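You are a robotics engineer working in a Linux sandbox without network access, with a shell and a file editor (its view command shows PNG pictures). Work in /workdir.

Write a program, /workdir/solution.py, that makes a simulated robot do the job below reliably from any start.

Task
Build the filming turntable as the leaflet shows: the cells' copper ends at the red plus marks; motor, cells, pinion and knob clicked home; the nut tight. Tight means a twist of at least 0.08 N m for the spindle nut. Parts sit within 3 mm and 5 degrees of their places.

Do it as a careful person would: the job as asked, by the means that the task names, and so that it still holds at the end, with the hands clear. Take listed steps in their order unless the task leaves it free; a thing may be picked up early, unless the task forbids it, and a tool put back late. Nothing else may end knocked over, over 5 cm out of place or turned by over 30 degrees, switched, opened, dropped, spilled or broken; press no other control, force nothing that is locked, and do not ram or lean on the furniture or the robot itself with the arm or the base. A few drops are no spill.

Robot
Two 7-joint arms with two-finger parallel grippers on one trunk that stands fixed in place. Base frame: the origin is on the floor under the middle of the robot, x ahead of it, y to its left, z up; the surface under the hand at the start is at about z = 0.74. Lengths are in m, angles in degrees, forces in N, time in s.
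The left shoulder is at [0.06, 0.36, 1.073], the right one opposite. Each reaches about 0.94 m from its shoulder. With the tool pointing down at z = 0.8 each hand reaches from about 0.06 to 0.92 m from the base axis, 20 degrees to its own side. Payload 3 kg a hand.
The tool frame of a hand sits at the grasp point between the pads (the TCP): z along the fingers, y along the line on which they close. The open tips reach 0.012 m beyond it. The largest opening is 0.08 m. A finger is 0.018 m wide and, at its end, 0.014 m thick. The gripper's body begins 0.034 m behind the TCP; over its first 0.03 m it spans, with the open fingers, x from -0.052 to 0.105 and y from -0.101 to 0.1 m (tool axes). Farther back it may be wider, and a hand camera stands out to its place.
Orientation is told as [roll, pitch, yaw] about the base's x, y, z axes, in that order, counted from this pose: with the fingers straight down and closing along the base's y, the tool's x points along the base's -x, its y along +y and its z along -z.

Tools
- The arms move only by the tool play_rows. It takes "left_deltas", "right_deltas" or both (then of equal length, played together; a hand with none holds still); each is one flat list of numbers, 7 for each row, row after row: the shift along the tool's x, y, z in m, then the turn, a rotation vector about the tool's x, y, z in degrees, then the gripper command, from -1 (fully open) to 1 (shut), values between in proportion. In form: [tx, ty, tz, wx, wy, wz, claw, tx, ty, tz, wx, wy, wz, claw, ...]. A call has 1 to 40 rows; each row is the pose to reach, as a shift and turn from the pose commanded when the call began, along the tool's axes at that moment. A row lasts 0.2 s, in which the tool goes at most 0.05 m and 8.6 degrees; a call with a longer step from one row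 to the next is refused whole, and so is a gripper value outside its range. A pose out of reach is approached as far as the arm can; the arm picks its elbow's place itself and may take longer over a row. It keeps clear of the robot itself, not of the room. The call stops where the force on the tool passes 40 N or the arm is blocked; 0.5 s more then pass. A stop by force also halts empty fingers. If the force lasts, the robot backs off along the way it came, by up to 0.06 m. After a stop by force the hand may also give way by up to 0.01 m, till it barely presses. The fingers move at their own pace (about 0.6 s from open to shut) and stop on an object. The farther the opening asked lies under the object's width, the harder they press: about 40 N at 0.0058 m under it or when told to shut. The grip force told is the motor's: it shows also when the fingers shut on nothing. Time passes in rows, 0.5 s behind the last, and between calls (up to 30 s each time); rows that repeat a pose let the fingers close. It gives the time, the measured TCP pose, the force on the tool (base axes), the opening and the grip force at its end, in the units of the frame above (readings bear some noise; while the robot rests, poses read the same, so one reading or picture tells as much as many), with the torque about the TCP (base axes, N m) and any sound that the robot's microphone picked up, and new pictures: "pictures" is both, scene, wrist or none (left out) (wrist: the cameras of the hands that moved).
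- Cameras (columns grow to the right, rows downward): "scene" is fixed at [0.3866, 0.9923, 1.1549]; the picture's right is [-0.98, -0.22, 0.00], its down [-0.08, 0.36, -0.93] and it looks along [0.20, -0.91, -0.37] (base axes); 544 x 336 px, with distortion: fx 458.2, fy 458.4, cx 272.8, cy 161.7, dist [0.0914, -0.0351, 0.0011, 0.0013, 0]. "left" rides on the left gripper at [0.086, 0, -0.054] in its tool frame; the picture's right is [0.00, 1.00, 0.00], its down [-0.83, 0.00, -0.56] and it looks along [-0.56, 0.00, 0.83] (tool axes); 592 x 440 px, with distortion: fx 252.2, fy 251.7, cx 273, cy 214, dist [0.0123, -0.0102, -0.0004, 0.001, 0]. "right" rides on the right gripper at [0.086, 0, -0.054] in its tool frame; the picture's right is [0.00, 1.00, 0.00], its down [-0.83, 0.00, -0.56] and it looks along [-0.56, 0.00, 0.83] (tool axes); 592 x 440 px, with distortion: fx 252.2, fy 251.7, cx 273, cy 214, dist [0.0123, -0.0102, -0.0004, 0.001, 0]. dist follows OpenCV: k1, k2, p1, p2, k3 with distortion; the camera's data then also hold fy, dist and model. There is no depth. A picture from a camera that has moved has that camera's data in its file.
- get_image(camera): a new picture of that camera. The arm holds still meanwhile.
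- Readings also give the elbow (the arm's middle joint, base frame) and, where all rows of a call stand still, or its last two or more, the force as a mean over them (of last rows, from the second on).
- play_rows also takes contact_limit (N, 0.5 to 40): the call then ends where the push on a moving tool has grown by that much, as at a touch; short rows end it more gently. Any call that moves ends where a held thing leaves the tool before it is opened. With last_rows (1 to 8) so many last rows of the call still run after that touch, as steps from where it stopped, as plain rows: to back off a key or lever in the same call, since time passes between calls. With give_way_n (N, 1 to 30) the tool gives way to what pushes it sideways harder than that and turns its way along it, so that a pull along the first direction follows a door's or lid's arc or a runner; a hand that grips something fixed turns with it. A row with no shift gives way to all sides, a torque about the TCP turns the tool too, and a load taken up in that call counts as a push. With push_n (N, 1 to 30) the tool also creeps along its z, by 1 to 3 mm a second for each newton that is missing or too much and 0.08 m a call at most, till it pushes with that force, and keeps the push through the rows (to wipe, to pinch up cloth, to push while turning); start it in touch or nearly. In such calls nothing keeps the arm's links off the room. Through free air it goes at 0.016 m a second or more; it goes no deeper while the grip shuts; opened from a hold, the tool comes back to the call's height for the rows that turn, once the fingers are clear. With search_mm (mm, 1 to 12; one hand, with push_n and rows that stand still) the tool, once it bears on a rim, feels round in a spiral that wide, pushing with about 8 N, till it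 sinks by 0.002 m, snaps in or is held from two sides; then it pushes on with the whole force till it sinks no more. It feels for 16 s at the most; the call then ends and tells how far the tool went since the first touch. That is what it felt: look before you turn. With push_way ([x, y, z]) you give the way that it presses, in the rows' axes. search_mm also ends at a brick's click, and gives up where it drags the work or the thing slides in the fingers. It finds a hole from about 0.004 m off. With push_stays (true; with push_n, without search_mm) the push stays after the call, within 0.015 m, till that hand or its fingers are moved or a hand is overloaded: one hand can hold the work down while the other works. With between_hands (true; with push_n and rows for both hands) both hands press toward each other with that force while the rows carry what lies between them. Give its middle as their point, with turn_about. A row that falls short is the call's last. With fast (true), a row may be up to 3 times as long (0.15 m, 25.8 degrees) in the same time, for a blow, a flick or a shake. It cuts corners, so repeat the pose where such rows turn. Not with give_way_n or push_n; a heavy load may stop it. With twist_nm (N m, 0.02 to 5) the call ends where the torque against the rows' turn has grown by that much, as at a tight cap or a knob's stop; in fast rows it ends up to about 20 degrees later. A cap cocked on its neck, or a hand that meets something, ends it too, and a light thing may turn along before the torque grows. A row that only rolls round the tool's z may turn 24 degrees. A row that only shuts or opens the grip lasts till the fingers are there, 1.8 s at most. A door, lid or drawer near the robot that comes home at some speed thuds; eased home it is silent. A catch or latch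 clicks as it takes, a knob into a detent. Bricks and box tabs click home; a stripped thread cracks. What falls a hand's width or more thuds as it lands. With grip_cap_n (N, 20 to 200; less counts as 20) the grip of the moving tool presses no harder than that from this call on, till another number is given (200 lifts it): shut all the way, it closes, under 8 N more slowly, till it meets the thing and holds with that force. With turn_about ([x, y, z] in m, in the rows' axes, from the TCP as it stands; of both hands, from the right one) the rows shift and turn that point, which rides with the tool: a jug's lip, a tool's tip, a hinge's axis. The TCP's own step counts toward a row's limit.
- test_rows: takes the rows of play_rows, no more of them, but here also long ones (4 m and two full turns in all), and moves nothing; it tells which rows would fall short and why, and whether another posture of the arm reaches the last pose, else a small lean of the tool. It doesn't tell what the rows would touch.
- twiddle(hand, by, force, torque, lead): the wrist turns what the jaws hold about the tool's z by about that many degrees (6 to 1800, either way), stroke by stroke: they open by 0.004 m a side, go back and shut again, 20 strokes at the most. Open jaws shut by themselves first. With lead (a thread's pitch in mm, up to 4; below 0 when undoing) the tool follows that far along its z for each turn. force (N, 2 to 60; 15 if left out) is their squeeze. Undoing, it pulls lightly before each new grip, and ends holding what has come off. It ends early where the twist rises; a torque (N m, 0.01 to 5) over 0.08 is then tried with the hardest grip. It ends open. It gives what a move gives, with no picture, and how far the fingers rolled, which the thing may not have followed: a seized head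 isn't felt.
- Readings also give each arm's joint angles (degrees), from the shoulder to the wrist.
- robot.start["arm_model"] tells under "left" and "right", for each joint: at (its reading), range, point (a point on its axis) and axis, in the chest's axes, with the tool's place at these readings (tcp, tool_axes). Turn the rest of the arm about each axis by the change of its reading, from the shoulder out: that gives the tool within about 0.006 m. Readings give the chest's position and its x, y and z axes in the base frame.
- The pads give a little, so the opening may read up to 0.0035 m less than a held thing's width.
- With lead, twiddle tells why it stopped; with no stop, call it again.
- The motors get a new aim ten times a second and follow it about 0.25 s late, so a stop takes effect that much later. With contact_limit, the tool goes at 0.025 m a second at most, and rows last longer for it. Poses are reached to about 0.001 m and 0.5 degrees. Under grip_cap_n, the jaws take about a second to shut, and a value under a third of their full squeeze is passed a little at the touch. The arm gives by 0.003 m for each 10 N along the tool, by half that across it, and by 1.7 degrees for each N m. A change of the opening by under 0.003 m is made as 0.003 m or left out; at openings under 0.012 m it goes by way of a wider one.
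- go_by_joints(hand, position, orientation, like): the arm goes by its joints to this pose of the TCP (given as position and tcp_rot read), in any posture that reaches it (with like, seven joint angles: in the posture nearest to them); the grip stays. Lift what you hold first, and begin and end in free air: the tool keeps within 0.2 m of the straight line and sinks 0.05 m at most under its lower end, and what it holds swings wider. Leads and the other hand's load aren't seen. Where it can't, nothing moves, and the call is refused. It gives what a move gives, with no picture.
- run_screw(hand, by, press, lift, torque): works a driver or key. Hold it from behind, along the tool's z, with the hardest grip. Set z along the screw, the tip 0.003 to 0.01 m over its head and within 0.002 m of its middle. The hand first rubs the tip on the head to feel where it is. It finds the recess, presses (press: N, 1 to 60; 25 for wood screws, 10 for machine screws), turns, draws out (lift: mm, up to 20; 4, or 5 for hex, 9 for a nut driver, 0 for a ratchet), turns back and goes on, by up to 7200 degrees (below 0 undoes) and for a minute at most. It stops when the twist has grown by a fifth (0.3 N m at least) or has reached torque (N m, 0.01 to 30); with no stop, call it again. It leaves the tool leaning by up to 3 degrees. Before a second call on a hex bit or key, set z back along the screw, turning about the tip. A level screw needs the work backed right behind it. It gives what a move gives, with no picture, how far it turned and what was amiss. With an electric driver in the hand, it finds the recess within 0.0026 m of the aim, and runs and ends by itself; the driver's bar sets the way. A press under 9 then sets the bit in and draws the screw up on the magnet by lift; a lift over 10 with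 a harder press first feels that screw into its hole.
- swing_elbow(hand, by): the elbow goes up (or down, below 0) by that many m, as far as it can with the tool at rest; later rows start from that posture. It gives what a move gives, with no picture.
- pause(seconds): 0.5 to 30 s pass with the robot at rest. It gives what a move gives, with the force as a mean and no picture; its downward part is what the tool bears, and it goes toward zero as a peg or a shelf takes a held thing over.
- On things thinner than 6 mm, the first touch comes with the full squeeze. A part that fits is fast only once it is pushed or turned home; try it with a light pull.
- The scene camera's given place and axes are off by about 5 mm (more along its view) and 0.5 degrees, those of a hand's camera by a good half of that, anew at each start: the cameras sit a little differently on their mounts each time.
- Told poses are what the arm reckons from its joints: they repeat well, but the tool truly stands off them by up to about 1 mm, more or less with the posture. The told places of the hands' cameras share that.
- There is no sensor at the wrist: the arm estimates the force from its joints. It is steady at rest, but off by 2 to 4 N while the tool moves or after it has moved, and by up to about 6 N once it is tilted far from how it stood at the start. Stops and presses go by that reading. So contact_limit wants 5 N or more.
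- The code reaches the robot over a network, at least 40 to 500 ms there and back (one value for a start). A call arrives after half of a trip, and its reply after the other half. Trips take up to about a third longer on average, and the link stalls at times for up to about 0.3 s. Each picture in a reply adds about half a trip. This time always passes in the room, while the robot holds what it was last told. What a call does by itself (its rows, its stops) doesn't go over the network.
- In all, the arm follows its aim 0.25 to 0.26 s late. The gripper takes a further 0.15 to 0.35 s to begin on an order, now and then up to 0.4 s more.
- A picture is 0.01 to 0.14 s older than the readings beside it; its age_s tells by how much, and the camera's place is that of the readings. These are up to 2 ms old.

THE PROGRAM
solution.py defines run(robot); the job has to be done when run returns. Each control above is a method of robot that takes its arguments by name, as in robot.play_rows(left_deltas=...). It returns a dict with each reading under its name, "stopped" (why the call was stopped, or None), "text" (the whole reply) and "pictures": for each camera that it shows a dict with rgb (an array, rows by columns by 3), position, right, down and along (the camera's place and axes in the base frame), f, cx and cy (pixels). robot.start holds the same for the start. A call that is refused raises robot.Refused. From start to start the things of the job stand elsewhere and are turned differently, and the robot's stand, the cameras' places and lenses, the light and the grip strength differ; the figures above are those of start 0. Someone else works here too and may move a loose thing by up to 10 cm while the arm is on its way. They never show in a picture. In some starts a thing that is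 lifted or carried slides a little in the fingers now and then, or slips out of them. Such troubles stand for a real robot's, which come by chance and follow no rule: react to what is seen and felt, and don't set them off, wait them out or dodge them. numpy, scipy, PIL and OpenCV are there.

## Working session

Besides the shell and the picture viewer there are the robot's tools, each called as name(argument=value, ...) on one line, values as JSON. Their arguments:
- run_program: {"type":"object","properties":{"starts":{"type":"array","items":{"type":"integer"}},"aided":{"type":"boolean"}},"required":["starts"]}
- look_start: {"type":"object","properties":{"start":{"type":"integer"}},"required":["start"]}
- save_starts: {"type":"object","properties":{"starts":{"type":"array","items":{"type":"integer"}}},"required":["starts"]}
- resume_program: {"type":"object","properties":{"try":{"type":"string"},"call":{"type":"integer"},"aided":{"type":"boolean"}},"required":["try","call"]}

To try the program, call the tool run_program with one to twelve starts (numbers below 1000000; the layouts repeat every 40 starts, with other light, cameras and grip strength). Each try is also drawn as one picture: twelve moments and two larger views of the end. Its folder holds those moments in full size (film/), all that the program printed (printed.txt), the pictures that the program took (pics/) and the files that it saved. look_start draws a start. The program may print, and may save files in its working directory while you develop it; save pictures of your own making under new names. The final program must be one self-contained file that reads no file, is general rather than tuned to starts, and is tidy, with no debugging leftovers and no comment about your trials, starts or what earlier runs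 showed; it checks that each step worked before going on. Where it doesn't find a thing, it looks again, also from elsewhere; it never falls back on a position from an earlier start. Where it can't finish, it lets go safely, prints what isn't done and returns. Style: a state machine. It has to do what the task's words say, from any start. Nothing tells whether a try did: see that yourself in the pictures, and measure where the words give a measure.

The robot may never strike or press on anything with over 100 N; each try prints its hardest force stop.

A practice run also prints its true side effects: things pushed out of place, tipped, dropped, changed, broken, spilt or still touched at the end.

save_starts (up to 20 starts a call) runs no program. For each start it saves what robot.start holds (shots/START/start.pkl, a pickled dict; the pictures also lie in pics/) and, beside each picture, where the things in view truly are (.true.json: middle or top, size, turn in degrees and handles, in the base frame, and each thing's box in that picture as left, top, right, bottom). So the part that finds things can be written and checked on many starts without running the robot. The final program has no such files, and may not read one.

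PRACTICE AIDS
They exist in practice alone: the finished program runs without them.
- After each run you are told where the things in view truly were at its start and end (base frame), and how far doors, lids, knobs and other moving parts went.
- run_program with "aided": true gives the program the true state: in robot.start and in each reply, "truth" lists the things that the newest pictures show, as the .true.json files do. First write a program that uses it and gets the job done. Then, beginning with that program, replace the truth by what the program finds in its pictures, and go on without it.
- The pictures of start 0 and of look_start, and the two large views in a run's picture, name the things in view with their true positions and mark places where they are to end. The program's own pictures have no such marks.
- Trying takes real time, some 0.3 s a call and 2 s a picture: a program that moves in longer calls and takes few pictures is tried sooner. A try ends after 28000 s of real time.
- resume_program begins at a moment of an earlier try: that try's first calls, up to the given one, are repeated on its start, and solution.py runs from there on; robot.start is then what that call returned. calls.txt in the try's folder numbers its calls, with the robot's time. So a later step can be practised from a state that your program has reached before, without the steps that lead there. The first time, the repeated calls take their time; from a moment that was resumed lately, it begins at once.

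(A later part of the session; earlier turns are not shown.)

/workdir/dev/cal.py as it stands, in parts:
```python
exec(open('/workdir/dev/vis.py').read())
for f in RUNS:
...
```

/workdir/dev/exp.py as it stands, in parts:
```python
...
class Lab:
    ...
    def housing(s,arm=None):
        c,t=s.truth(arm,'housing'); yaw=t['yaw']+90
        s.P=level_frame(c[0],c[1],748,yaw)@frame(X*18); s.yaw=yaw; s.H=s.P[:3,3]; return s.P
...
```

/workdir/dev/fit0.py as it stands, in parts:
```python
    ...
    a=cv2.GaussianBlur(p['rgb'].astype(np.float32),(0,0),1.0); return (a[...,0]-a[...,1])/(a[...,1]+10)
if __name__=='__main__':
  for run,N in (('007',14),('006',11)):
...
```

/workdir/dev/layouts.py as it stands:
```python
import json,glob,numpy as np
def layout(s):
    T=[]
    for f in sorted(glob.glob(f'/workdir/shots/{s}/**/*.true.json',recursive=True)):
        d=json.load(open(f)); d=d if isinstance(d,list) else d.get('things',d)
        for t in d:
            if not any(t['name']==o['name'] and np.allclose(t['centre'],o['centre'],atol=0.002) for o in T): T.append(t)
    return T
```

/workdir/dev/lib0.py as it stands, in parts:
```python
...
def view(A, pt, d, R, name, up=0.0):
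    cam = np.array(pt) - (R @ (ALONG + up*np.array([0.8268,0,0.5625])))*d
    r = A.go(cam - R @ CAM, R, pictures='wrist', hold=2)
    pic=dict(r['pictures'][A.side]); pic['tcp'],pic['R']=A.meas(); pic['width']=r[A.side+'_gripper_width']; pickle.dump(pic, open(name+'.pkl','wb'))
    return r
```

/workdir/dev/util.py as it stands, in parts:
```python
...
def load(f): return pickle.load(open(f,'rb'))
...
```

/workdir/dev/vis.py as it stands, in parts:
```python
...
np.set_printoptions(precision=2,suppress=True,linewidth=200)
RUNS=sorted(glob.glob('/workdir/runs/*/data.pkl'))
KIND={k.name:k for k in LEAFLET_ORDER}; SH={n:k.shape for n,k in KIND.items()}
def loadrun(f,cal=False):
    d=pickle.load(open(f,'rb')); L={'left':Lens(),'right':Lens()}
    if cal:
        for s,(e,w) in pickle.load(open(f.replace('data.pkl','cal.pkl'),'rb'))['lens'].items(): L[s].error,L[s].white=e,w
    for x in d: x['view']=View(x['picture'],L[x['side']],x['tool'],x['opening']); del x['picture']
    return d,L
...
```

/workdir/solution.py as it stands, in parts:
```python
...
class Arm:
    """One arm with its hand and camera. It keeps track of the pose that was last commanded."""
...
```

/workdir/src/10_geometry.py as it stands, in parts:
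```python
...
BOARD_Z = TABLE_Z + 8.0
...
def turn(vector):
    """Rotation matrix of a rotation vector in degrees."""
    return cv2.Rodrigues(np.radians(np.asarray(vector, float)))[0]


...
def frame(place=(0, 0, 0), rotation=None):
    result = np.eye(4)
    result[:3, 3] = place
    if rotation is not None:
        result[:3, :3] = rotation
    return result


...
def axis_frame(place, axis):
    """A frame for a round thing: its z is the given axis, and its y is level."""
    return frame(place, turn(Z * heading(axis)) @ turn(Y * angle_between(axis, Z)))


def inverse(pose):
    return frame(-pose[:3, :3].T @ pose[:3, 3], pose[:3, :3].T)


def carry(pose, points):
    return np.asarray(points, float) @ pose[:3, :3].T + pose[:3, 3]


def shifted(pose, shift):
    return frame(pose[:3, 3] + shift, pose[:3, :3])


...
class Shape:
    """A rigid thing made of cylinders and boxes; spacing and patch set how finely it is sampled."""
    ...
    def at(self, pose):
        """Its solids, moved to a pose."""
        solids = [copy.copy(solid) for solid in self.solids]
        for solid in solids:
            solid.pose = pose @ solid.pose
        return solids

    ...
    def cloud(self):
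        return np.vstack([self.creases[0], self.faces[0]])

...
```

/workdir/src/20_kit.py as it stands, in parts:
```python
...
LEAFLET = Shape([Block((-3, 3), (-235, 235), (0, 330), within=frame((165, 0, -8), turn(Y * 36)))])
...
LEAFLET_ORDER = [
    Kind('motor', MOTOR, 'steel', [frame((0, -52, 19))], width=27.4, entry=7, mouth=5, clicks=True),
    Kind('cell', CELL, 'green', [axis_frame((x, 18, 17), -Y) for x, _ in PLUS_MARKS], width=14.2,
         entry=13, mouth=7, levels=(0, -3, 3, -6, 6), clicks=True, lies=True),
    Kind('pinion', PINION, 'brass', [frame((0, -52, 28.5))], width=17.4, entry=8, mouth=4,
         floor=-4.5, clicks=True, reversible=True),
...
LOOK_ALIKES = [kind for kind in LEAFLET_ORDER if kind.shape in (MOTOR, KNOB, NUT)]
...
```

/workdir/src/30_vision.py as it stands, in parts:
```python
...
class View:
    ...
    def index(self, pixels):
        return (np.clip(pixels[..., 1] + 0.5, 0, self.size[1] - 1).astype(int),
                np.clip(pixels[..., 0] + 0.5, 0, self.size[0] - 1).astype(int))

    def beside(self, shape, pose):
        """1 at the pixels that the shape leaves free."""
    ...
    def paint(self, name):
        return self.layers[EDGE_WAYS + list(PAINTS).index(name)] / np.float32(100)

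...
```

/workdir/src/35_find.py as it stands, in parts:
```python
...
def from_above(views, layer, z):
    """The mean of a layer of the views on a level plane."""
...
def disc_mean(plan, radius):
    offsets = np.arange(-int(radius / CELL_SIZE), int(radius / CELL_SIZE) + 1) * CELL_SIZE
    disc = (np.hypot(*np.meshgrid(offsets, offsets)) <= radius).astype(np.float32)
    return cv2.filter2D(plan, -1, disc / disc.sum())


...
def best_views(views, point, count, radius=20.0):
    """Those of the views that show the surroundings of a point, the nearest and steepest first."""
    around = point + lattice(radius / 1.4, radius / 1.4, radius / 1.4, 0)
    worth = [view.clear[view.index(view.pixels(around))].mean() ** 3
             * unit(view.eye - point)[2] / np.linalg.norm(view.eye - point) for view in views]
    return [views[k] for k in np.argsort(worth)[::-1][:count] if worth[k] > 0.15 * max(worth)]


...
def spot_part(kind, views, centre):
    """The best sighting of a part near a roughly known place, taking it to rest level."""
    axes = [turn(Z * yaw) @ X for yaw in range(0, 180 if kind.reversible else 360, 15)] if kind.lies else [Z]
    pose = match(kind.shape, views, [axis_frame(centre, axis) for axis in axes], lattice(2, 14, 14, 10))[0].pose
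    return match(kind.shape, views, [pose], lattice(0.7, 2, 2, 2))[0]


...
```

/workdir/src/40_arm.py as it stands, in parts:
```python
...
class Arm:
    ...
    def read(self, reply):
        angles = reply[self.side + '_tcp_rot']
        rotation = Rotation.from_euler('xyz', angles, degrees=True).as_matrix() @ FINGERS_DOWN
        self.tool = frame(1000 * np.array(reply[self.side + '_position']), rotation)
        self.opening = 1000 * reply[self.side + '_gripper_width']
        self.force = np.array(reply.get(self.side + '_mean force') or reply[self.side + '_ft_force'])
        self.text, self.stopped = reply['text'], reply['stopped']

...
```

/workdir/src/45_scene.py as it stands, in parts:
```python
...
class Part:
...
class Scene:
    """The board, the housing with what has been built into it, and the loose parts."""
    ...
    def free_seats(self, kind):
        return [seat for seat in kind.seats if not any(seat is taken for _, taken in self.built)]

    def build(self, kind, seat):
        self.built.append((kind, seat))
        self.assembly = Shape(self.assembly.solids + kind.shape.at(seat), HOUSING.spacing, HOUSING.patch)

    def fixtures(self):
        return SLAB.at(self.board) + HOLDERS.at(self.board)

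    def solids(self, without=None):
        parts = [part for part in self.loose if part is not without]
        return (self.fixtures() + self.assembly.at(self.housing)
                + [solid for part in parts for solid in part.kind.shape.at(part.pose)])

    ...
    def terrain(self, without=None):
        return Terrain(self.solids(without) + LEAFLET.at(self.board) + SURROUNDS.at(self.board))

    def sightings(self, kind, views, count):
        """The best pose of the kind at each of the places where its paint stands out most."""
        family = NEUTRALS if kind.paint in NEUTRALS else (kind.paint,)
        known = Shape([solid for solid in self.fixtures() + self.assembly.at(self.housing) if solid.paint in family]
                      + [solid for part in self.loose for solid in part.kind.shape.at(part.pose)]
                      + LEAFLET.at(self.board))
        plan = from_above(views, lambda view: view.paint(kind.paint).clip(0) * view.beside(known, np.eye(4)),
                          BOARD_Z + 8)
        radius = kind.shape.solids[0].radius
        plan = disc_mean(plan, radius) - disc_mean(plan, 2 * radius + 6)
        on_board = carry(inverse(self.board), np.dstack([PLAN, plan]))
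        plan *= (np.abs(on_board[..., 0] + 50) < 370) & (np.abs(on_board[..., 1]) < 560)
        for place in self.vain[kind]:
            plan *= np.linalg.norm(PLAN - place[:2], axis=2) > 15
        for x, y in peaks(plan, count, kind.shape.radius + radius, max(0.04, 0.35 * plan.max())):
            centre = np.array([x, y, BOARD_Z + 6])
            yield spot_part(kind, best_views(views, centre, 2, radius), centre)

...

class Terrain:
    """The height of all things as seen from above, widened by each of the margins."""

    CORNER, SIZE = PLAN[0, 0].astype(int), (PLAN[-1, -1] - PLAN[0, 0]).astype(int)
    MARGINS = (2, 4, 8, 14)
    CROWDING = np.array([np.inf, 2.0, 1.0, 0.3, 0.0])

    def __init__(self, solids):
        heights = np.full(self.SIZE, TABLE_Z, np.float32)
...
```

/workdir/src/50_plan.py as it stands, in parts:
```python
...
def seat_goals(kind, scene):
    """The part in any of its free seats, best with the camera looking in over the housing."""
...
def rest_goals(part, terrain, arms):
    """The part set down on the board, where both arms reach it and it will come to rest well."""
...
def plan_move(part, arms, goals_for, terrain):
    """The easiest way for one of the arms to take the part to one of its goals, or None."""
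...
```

View /workdir/tmp/a.png

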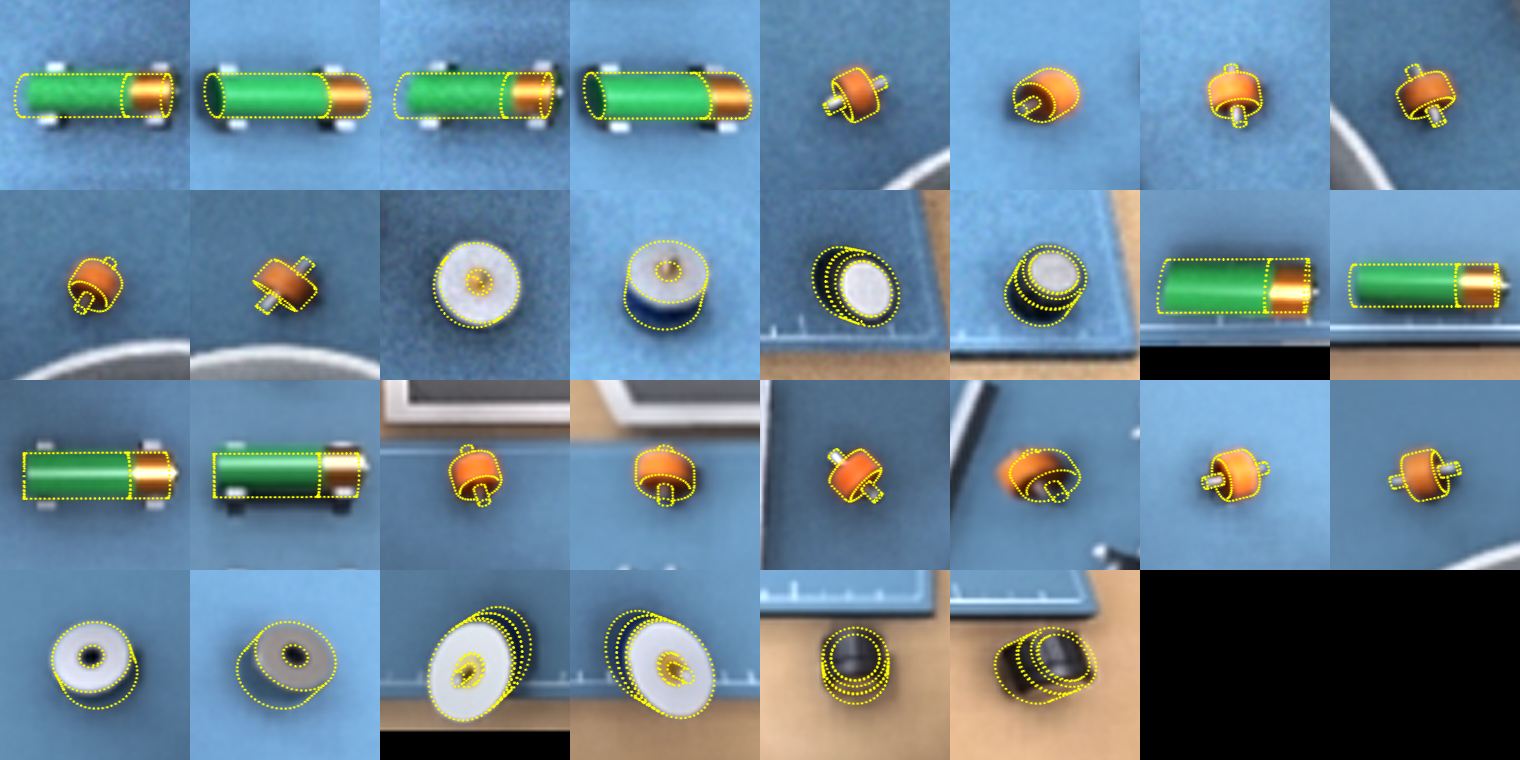

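```bash
cd /workdir && python3 - <<'E'
p='src/45_scene.py'; s=open(p).read()
a=s.index("    def sightings"); b=s.index("class Terrain")
s=s[:a]+'''    def blobs(self, kind, views, count):
        """The places where the kind's paint stands out most, apart from things that are known."""
        family = NEUTRALS if kind.paint in NEUTRALS else (kind.paint,)
        known = Shape([solid for solid in self.fixtures() + self.assembly.at(self.housing) if solid.paint in family]
                      + [solid for part in self.loose for solid in part.kind.shape.at(part.pose)]
                      + LEAFLET.at(self.board))
        plan = from_above(views, lambda view: view.paint(kind.paint).clip(0) * view.beside(known, np.eye(4)),
                          BOARD_Z + 8)
        radius = kind.shape.solids[0].radius
        plan = disc_mean(plan, radius) - disc_mean(plan, 2 * radius + 6)
        on_board = carry(inverse(self.board), np.dstack([PLAN, plan]))
        plan *= (np.abs(on_board[..., 0] + 50) < 370) & (np.abs(on_board[..., 1]) < 560)
        for place in self.vain[kind]:
            plan *= np.linalg.norm(PLAN - place[:2], axis=2) > 15
        least = max(0.06, 0.3 * plan.max())
        return [np.array([x, y, BOARD_Z + 6]) for x, y in peaks(plan, count, kind.shape.radius + radius, least)]

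    def take_stock(self, views):
        """Finds the loose parts anew: one kind after another, and the look-alikes together."""
        self.loose = []
        plain = sorted(set(LEAFLET_ORDER) - set(LOOK_ALIKES), key=lambda kind: -kind.shape.solids[0].radius)
        for group in [[kind] for kind in plain] + [LOOK_ALIKES]:
            wanted = [kind for kind in group for _ in self.free_seats(kind)]
            places = self.blobs(wanted[0], views, len(wanted)) if wanted else []
            seen = [{kind: spot_part(kind, best_views(views, place, 2), place) for kind in set(wanted)}
                    for place in places]
            kinds = max(itertools.permutations(wanted, len(seen)),
                        key=lambda kinds: sum(sightings[kind].quality for sightings, kind in zip(seen, kinds)))
            self.loose += [Part(kind, sightings[kind].pose) for sightings, kind in zip(seen, kinds)]


'''+s[b:]
open(p,'w').write(s)
E
cat > dev/survey.py <<'E'
exec(open('/workdir/dev/vis.py').read())
_peaks=peaks
def peaks(plan,count,apart,least):
    P=list(_peaks(plan,count+1,apart,0.01)); V=[plan[tuple(((p-PLAN[0,0])/2).astype(int))] for p in P]
    print('[',' '.join('%.2f'%v for v in V[:count]),'/',' '.join('%.2f'%v for v in V[count:]),']',end=' ')
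    return _peaks(plan,count,apart,least)
def report(sc,views,T):
    t0=time.time(); sc.take_stock(views)
    err=lambda p:min([np.linalg.norm(np.array(t['centre'])*1000-p.pose[:3,3]) for t in T if p.kind.name in t['name']]+[999])
    print('\n  %.1f s'%(time.time()-t0),len(sc.loose),' '.join('%s %.0f'%(p.kind.name,err(p)) for p in sc.loose))
if __name__=='__main__':
  for f in RUNS:
    if len(sys.argv)>1 and not any(a in f for a in sys.argv[1:]): continue
    d,L=loadrun(f,True); cal=pickle.load(open(f.replace('data.pkl','cal.pkl'),'rb'))
    sv=[x for x in d if x['tag']=='survey']; views=[x['view'] for x in sv]
    T={tuple(t['centre']):t for x in sv for t in x['truth']}
    report(Scene(cal['board'],cal['housing']['left']),views,list(T.values()))
E
python3 dev/survey.py
cat > dev/plans.py <<'E'
exec(open('/workdir/dev/vis.py').read())
from layouts import layout
class Fake:
    def __init__(s,st): s.start=st
def scene_of(s):
    T=layout(s); H=[t for t in T if 'housing' in t['name']][0]['centre']; H=frame((H[0]*1000+18,H[1]*1000,748))
    sc=Scene(shifted(H,X*30),H)
    for t in T:
        for k in LEAFLET_ORDER:
            if t['name'].endswith(k.name):
                c=np.array(t['centre'])*1000
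                if k.lies: ax=turn(Z*t['yaw'])@X
                else:
                    b=c-sc.board[:3,3]; out=-X if b[0]<-150 else Y*np.sign(b[1])
                    ax=turn(np.cross(Z,out)*t['tilt'])@Z
                sc.loose.append(Part(k,axis_frame(c,ax)))
    return sc
for s in map(int,sys.argv[1:]) if len(sys.argv)>1 else range(40):
    st=pickle.load(open(f'/workdir/shots/{s}/start.pkl','rb')); arms=[Arm(Fake(st),x) for x in ('left','right')]
    sc=scene_of(s); row=[]; t0=time.time()
    for k in LEAFLET_ORDER:
        for part in [p for p in sc.loose if p.kind is k]:
            ter=sc.terrain(part); G=seat_goals(k,sc); p=plan_move(part,arms,lambda a:G,ter); txt=''
            if p is None or p.cost>9:
                q=plan_move(part,arms,lambda a:rest_goals(part,ter,[a]+[b for b in arms if b is not a]),ter)
                txt='(%s>%s)'%('%.0f'%p.cost if p else '-',q.arm.side[0]+'%.0f'%q.cost if q else 'NONE')
                if q:
                    P=q.goal@inverse(q.hold); part.pose=axis_frame(np.r_[P[:2,3],748+(k.shape.solids[0].radius if k.lies else -k.shape.cloud[:,2].min())],P[:3,2]*(1,1,0) if k.lies else Z)
                    p=plan_move(part,arms,lambda a:G,ter)
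            row.append(k.name[:3]+txt+(':%s%.1f'%(p.arm.side[0],p.cost) if p else ':FAIL'))
            if p:
                for a in arms: a.parked=a is not p.arm
            P=(p.goal@inverse(p.hold))[:3,3] if p else np.zeros(3)
            sc.build(k,min(sc.free_seats(k),key=lambda q:np.linalg.norm((sc.housing@q)[:3,3]-P))); sc.loose.remove(part)
    print(s,sc.housing[:2,3].round(),' '.join(row),'%.0fs'%(time.time()-t0),flush=True)
E
python3 dev/plans.py 0 1 2 3 7 12
```

```text
[ 0.53 / 0.03 ] [ 0.70 /  ] [ 0.60 / 0.16 ] [ 0.61 /  ] [ 0.58 / 0.20 ] [ 0.49 0.47 0.38 / 0.31 ] [ 0.59 0.45 /  ] [ 0.55 0.50 0.42 / 0.15 ] 
  2.4 s 13 platter 5 large gear 2 plinth 1 small gear 4 pinion 17 roller 5 roller 20 roller 13 cell 3 cell 4 motor 14 knob 1 nut 9
[ 0.55 / 0.02 ] [ 0.69 / 0.02 ] [ 0.32 / 0.16 ] [ 0.44 /  ] [ 0.57 / 0.25 ] [ 0.51 0.46 0.46 / 0.16 ] [ 0.55 0.54 / 0.05 ] [ 0.64 0.55 0.51 / 0.14 ] 
  2.4 s 13 platter 1 large gear 4 plinth 8 small gear 2 pinion 14 roller 14 roller 18 roller 19 cell 3 cell 3 nut 2 motor 9 knob 11
[ 0.54 / 0.03 ] [ 0.69 / 0.01 ] [ 0.61 / 0.17 ] [ 0.47 /  ] [ 0.43 / 0.17 ] [ 0.48 0.44 0.43 / 0.15 ] [ 0.56 0.45 / 0.06 ] [ 0.65 0.46 0.46 / 0.25 ] 
  3.1 s 13 platter 2 large gear 2 plinth 0 small gear 2 pinion 0 roller 0 roller 2 roller 2 cell 6 cell 5 nut 1 motor 4 knob 5
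[ 0.58 / 0.02 ] [ 0.69 /  ] [ 0.60 / 0.19 ] [ 0.59 / 0.01 ] [ 0.39 / 0.20 ] [ 0.48 0.43 0.43 / 0.09 ] [ 0.56 0.49 / 0.02 ] [ 0.67 0.60 0.50 / 0.13 ] 
  3.5 s 13 platter 2 large gear 1 plinth 1 small gear 3 pinion 1 roller 3 roller 1 roller 1 cell 4 cell 1 nut 1 motor 1 knob 3
[ 0.53 / 0.03 ] [ 0.66 /  ] [ 0.58 / 0.20 ] [ 0.64 /  ] [ 0.59 / 0.18 ] [ 0.55 0.45 0.33 / 0.18 ] [ 0.60 0.53 / 0.03 ] [ 0.65 0.52 0.40 / 0.12 ] 
  3.4 s 13 platter 10 large gear 1 plinth 1 small gear 4 pinion 1 roller 2 roller 4 roller 4 cell 2 cell 3 nut 1 motor 1 knob 2
[ 0.47 / 0.05 ] [ 0.69 /  ] [ 0.57 / 0.16 ] [ 0.61 /  ] [ 0.39 / 0.21 ] [ 0.51 0.50 0.50 / 0.15 ] [ 0.54 0.52 / 0.07 ] [ 0.57 0.44 0.39 / 0.15 ] 
  3.2 s 13 platter 2 large gear 1 plinth 1 small gear 1 pinion 1 roller 0 roller 3 roller 1 cell 4 cell 4 motor 2 knob 1 nut 10
0 [675.  95.] mot:r2.5 cel:l6.1 cel:l5.0 pin:r3.7 sma:l3.7 lar:r5.1 rol(->NONE):FAIL rol(->NONE):FAIL rol:l6.6 kno:r0.9 pla:l1.7 nut(11>r6):l1.4 pli:r4.9 4s
1 [675.  95.] mot:r2.5 cel(->NONE):FAIL cel:l5.5 pin:r3.7 sma:l4.1 lar:r4.7 rol:l2.8 rol(->NONE):FAIL rol(11>l8):l4.3 kno:r0.9 pla:l3.7 nut:r4.0 pli:r3.4 6s
2 [675.  -5.] mot:r1.7 cel:l5.6 cel:l5.6 pin:r2.8 sma:r3.6 lar:r3.5 rol(->NONE):FAIL rol(9>r9):l3.6 rol(->NONE):FAIL kno:r0.8 pla:l2.5 nut:r2.2 pli:r1.6 4s
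3 [675.  45.] mot:r2.7 cel:l4.8 cel:l7.1 pin:r3.0 sma:r3.8 lar:r3.4 rol(11>l11):r3.0 rol:l4.3 rol(->NONE):FAIL kno:r0.8 pla:l3.0 nut:r2.8 pli:r4.7 4s
7 [625.  -5.] mot:r3.2 cel:l5.0 cel(->NONE):FAIL pin:r2.7 sma:r3.6 lar:r2.0 rol(10>r8):r2.4 rol(->NONE):FAIL rol:l6.1 kno:r4.1 pla:l2.0 nut:r1.9 pli:r0.7 8s
12 [625.  45.] mot:r1.5 cel(->NONE):FAIL cel:l5.3 pin:r2.7 sma:r3.2 lar:r2.1 rol:l5.8 rol:r5.6 rol(->NONE):FAIL kno(->l9):r0.3 pla:l2.0 nut:r2.0 pli:r1.0 5s
```

```bash
cd /workdir && ls -la . src dev
```

```text
.:
total 68
drwxr-xr-x  9 agent agent  4096 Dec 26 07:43 .
drwxr-xr-x 22 root  root   4096 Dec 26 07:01 ..
drwxr-xr-x  2 agent agent  4096 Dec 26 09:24 dev
drwxr-xr-x  2 agent agent  4096 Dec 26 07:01 pics
drwxr-xr-x 22 agent agent  4096 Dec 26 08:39 runs
drwxr-xr-x 42 agent agent  4096 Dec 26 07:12 shots
-rw-r--r--  1 agent agent 22687 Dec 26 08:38 solution.py
drwxr-xr-x  2 agent agent  4096 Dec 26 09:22 src
drwxr-xr-x  3 agent agent  4096 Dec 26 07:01 start0
drwxr-xr-x  2 agent agent  4096 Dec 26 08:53 tmp

dev:
total 80
drwxr-xr-x 2 agent agent 4096 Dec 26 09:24 .
drwxr-xr-x 9 agent agent 4096 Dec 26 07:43 ..
-rwxr-xr-x 1 agent agent  120 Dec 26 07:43 build.sh
-rw-r--r-- 1 agent agent 1077 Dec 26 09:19 cal.py
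-rw-r--r-- 1 agent agent 2386 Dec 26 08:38 collect.py
-rw-r--r-- 1 agent agent  722 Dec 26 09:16 confuse.py
-rw-r--r-- 1 agent agent 2745 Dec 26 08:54 dims.py
-rw-r--r-- 1 agent agent 3636 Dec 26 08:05 exp.py
-rw-r--r-- 1 agent agent 2918 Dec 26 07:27 fit0.py
-rw-r--r-- 1 agent agent  371 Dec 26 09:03 layouts.py
-rw-r--r-- 1 agent agent 1949 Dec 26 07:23 lib0.py
-rw-r--r-- 1 agent agent 2584 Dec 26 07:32 lib1.py
-rw-r--r-- 1 agent agent  688 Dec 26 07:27 meas.py
-rw-r--r-- 1 agent agent 1315 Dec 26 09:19 parts.py
-rw-r--r-- 1 agent agent 2062 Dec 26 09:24 plans.py
-rwxr-xr-x 1 agent agent  409 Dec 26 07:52 pr.sh
-rw-r--r-- 1 agent agent 1061 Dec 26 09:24 survey.py
-rw-r--r-- 1 agent agent  829 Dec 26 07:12 tab.py
-rw-r--r-- 1 agent agent 1769 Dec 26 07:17 util.py
-rw-r--r-- 1 agent agent 1721 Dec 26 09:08 vis.py

src:
total 76
drwxr-xr-x 2 agent agent  4096 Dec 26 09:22 .
drwxr-xr-x 9 agent agent  4096 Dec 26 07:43 ..
-rw-r--r-- 1 agent agent 12004 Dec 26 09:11 10_geometry.py
-rw-r--r-- 1 agent agent  7282 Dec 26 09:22 20_kit.py
-rw-r--r-- 1 agent agent 10204 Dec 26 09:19 30_vision.py
-rw-r--r-- 1 agent agent  9231 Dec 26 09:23 35_find.py
-rw-r--r-- 1 agent agent  6619 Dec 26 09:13 40_arm.py
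-rw-r--r-- 1 agent agent  6026 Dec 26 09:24 45_scene.py
-rw-r--r-- 1 agent agent  7168 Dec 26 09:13 50_plan.py
```

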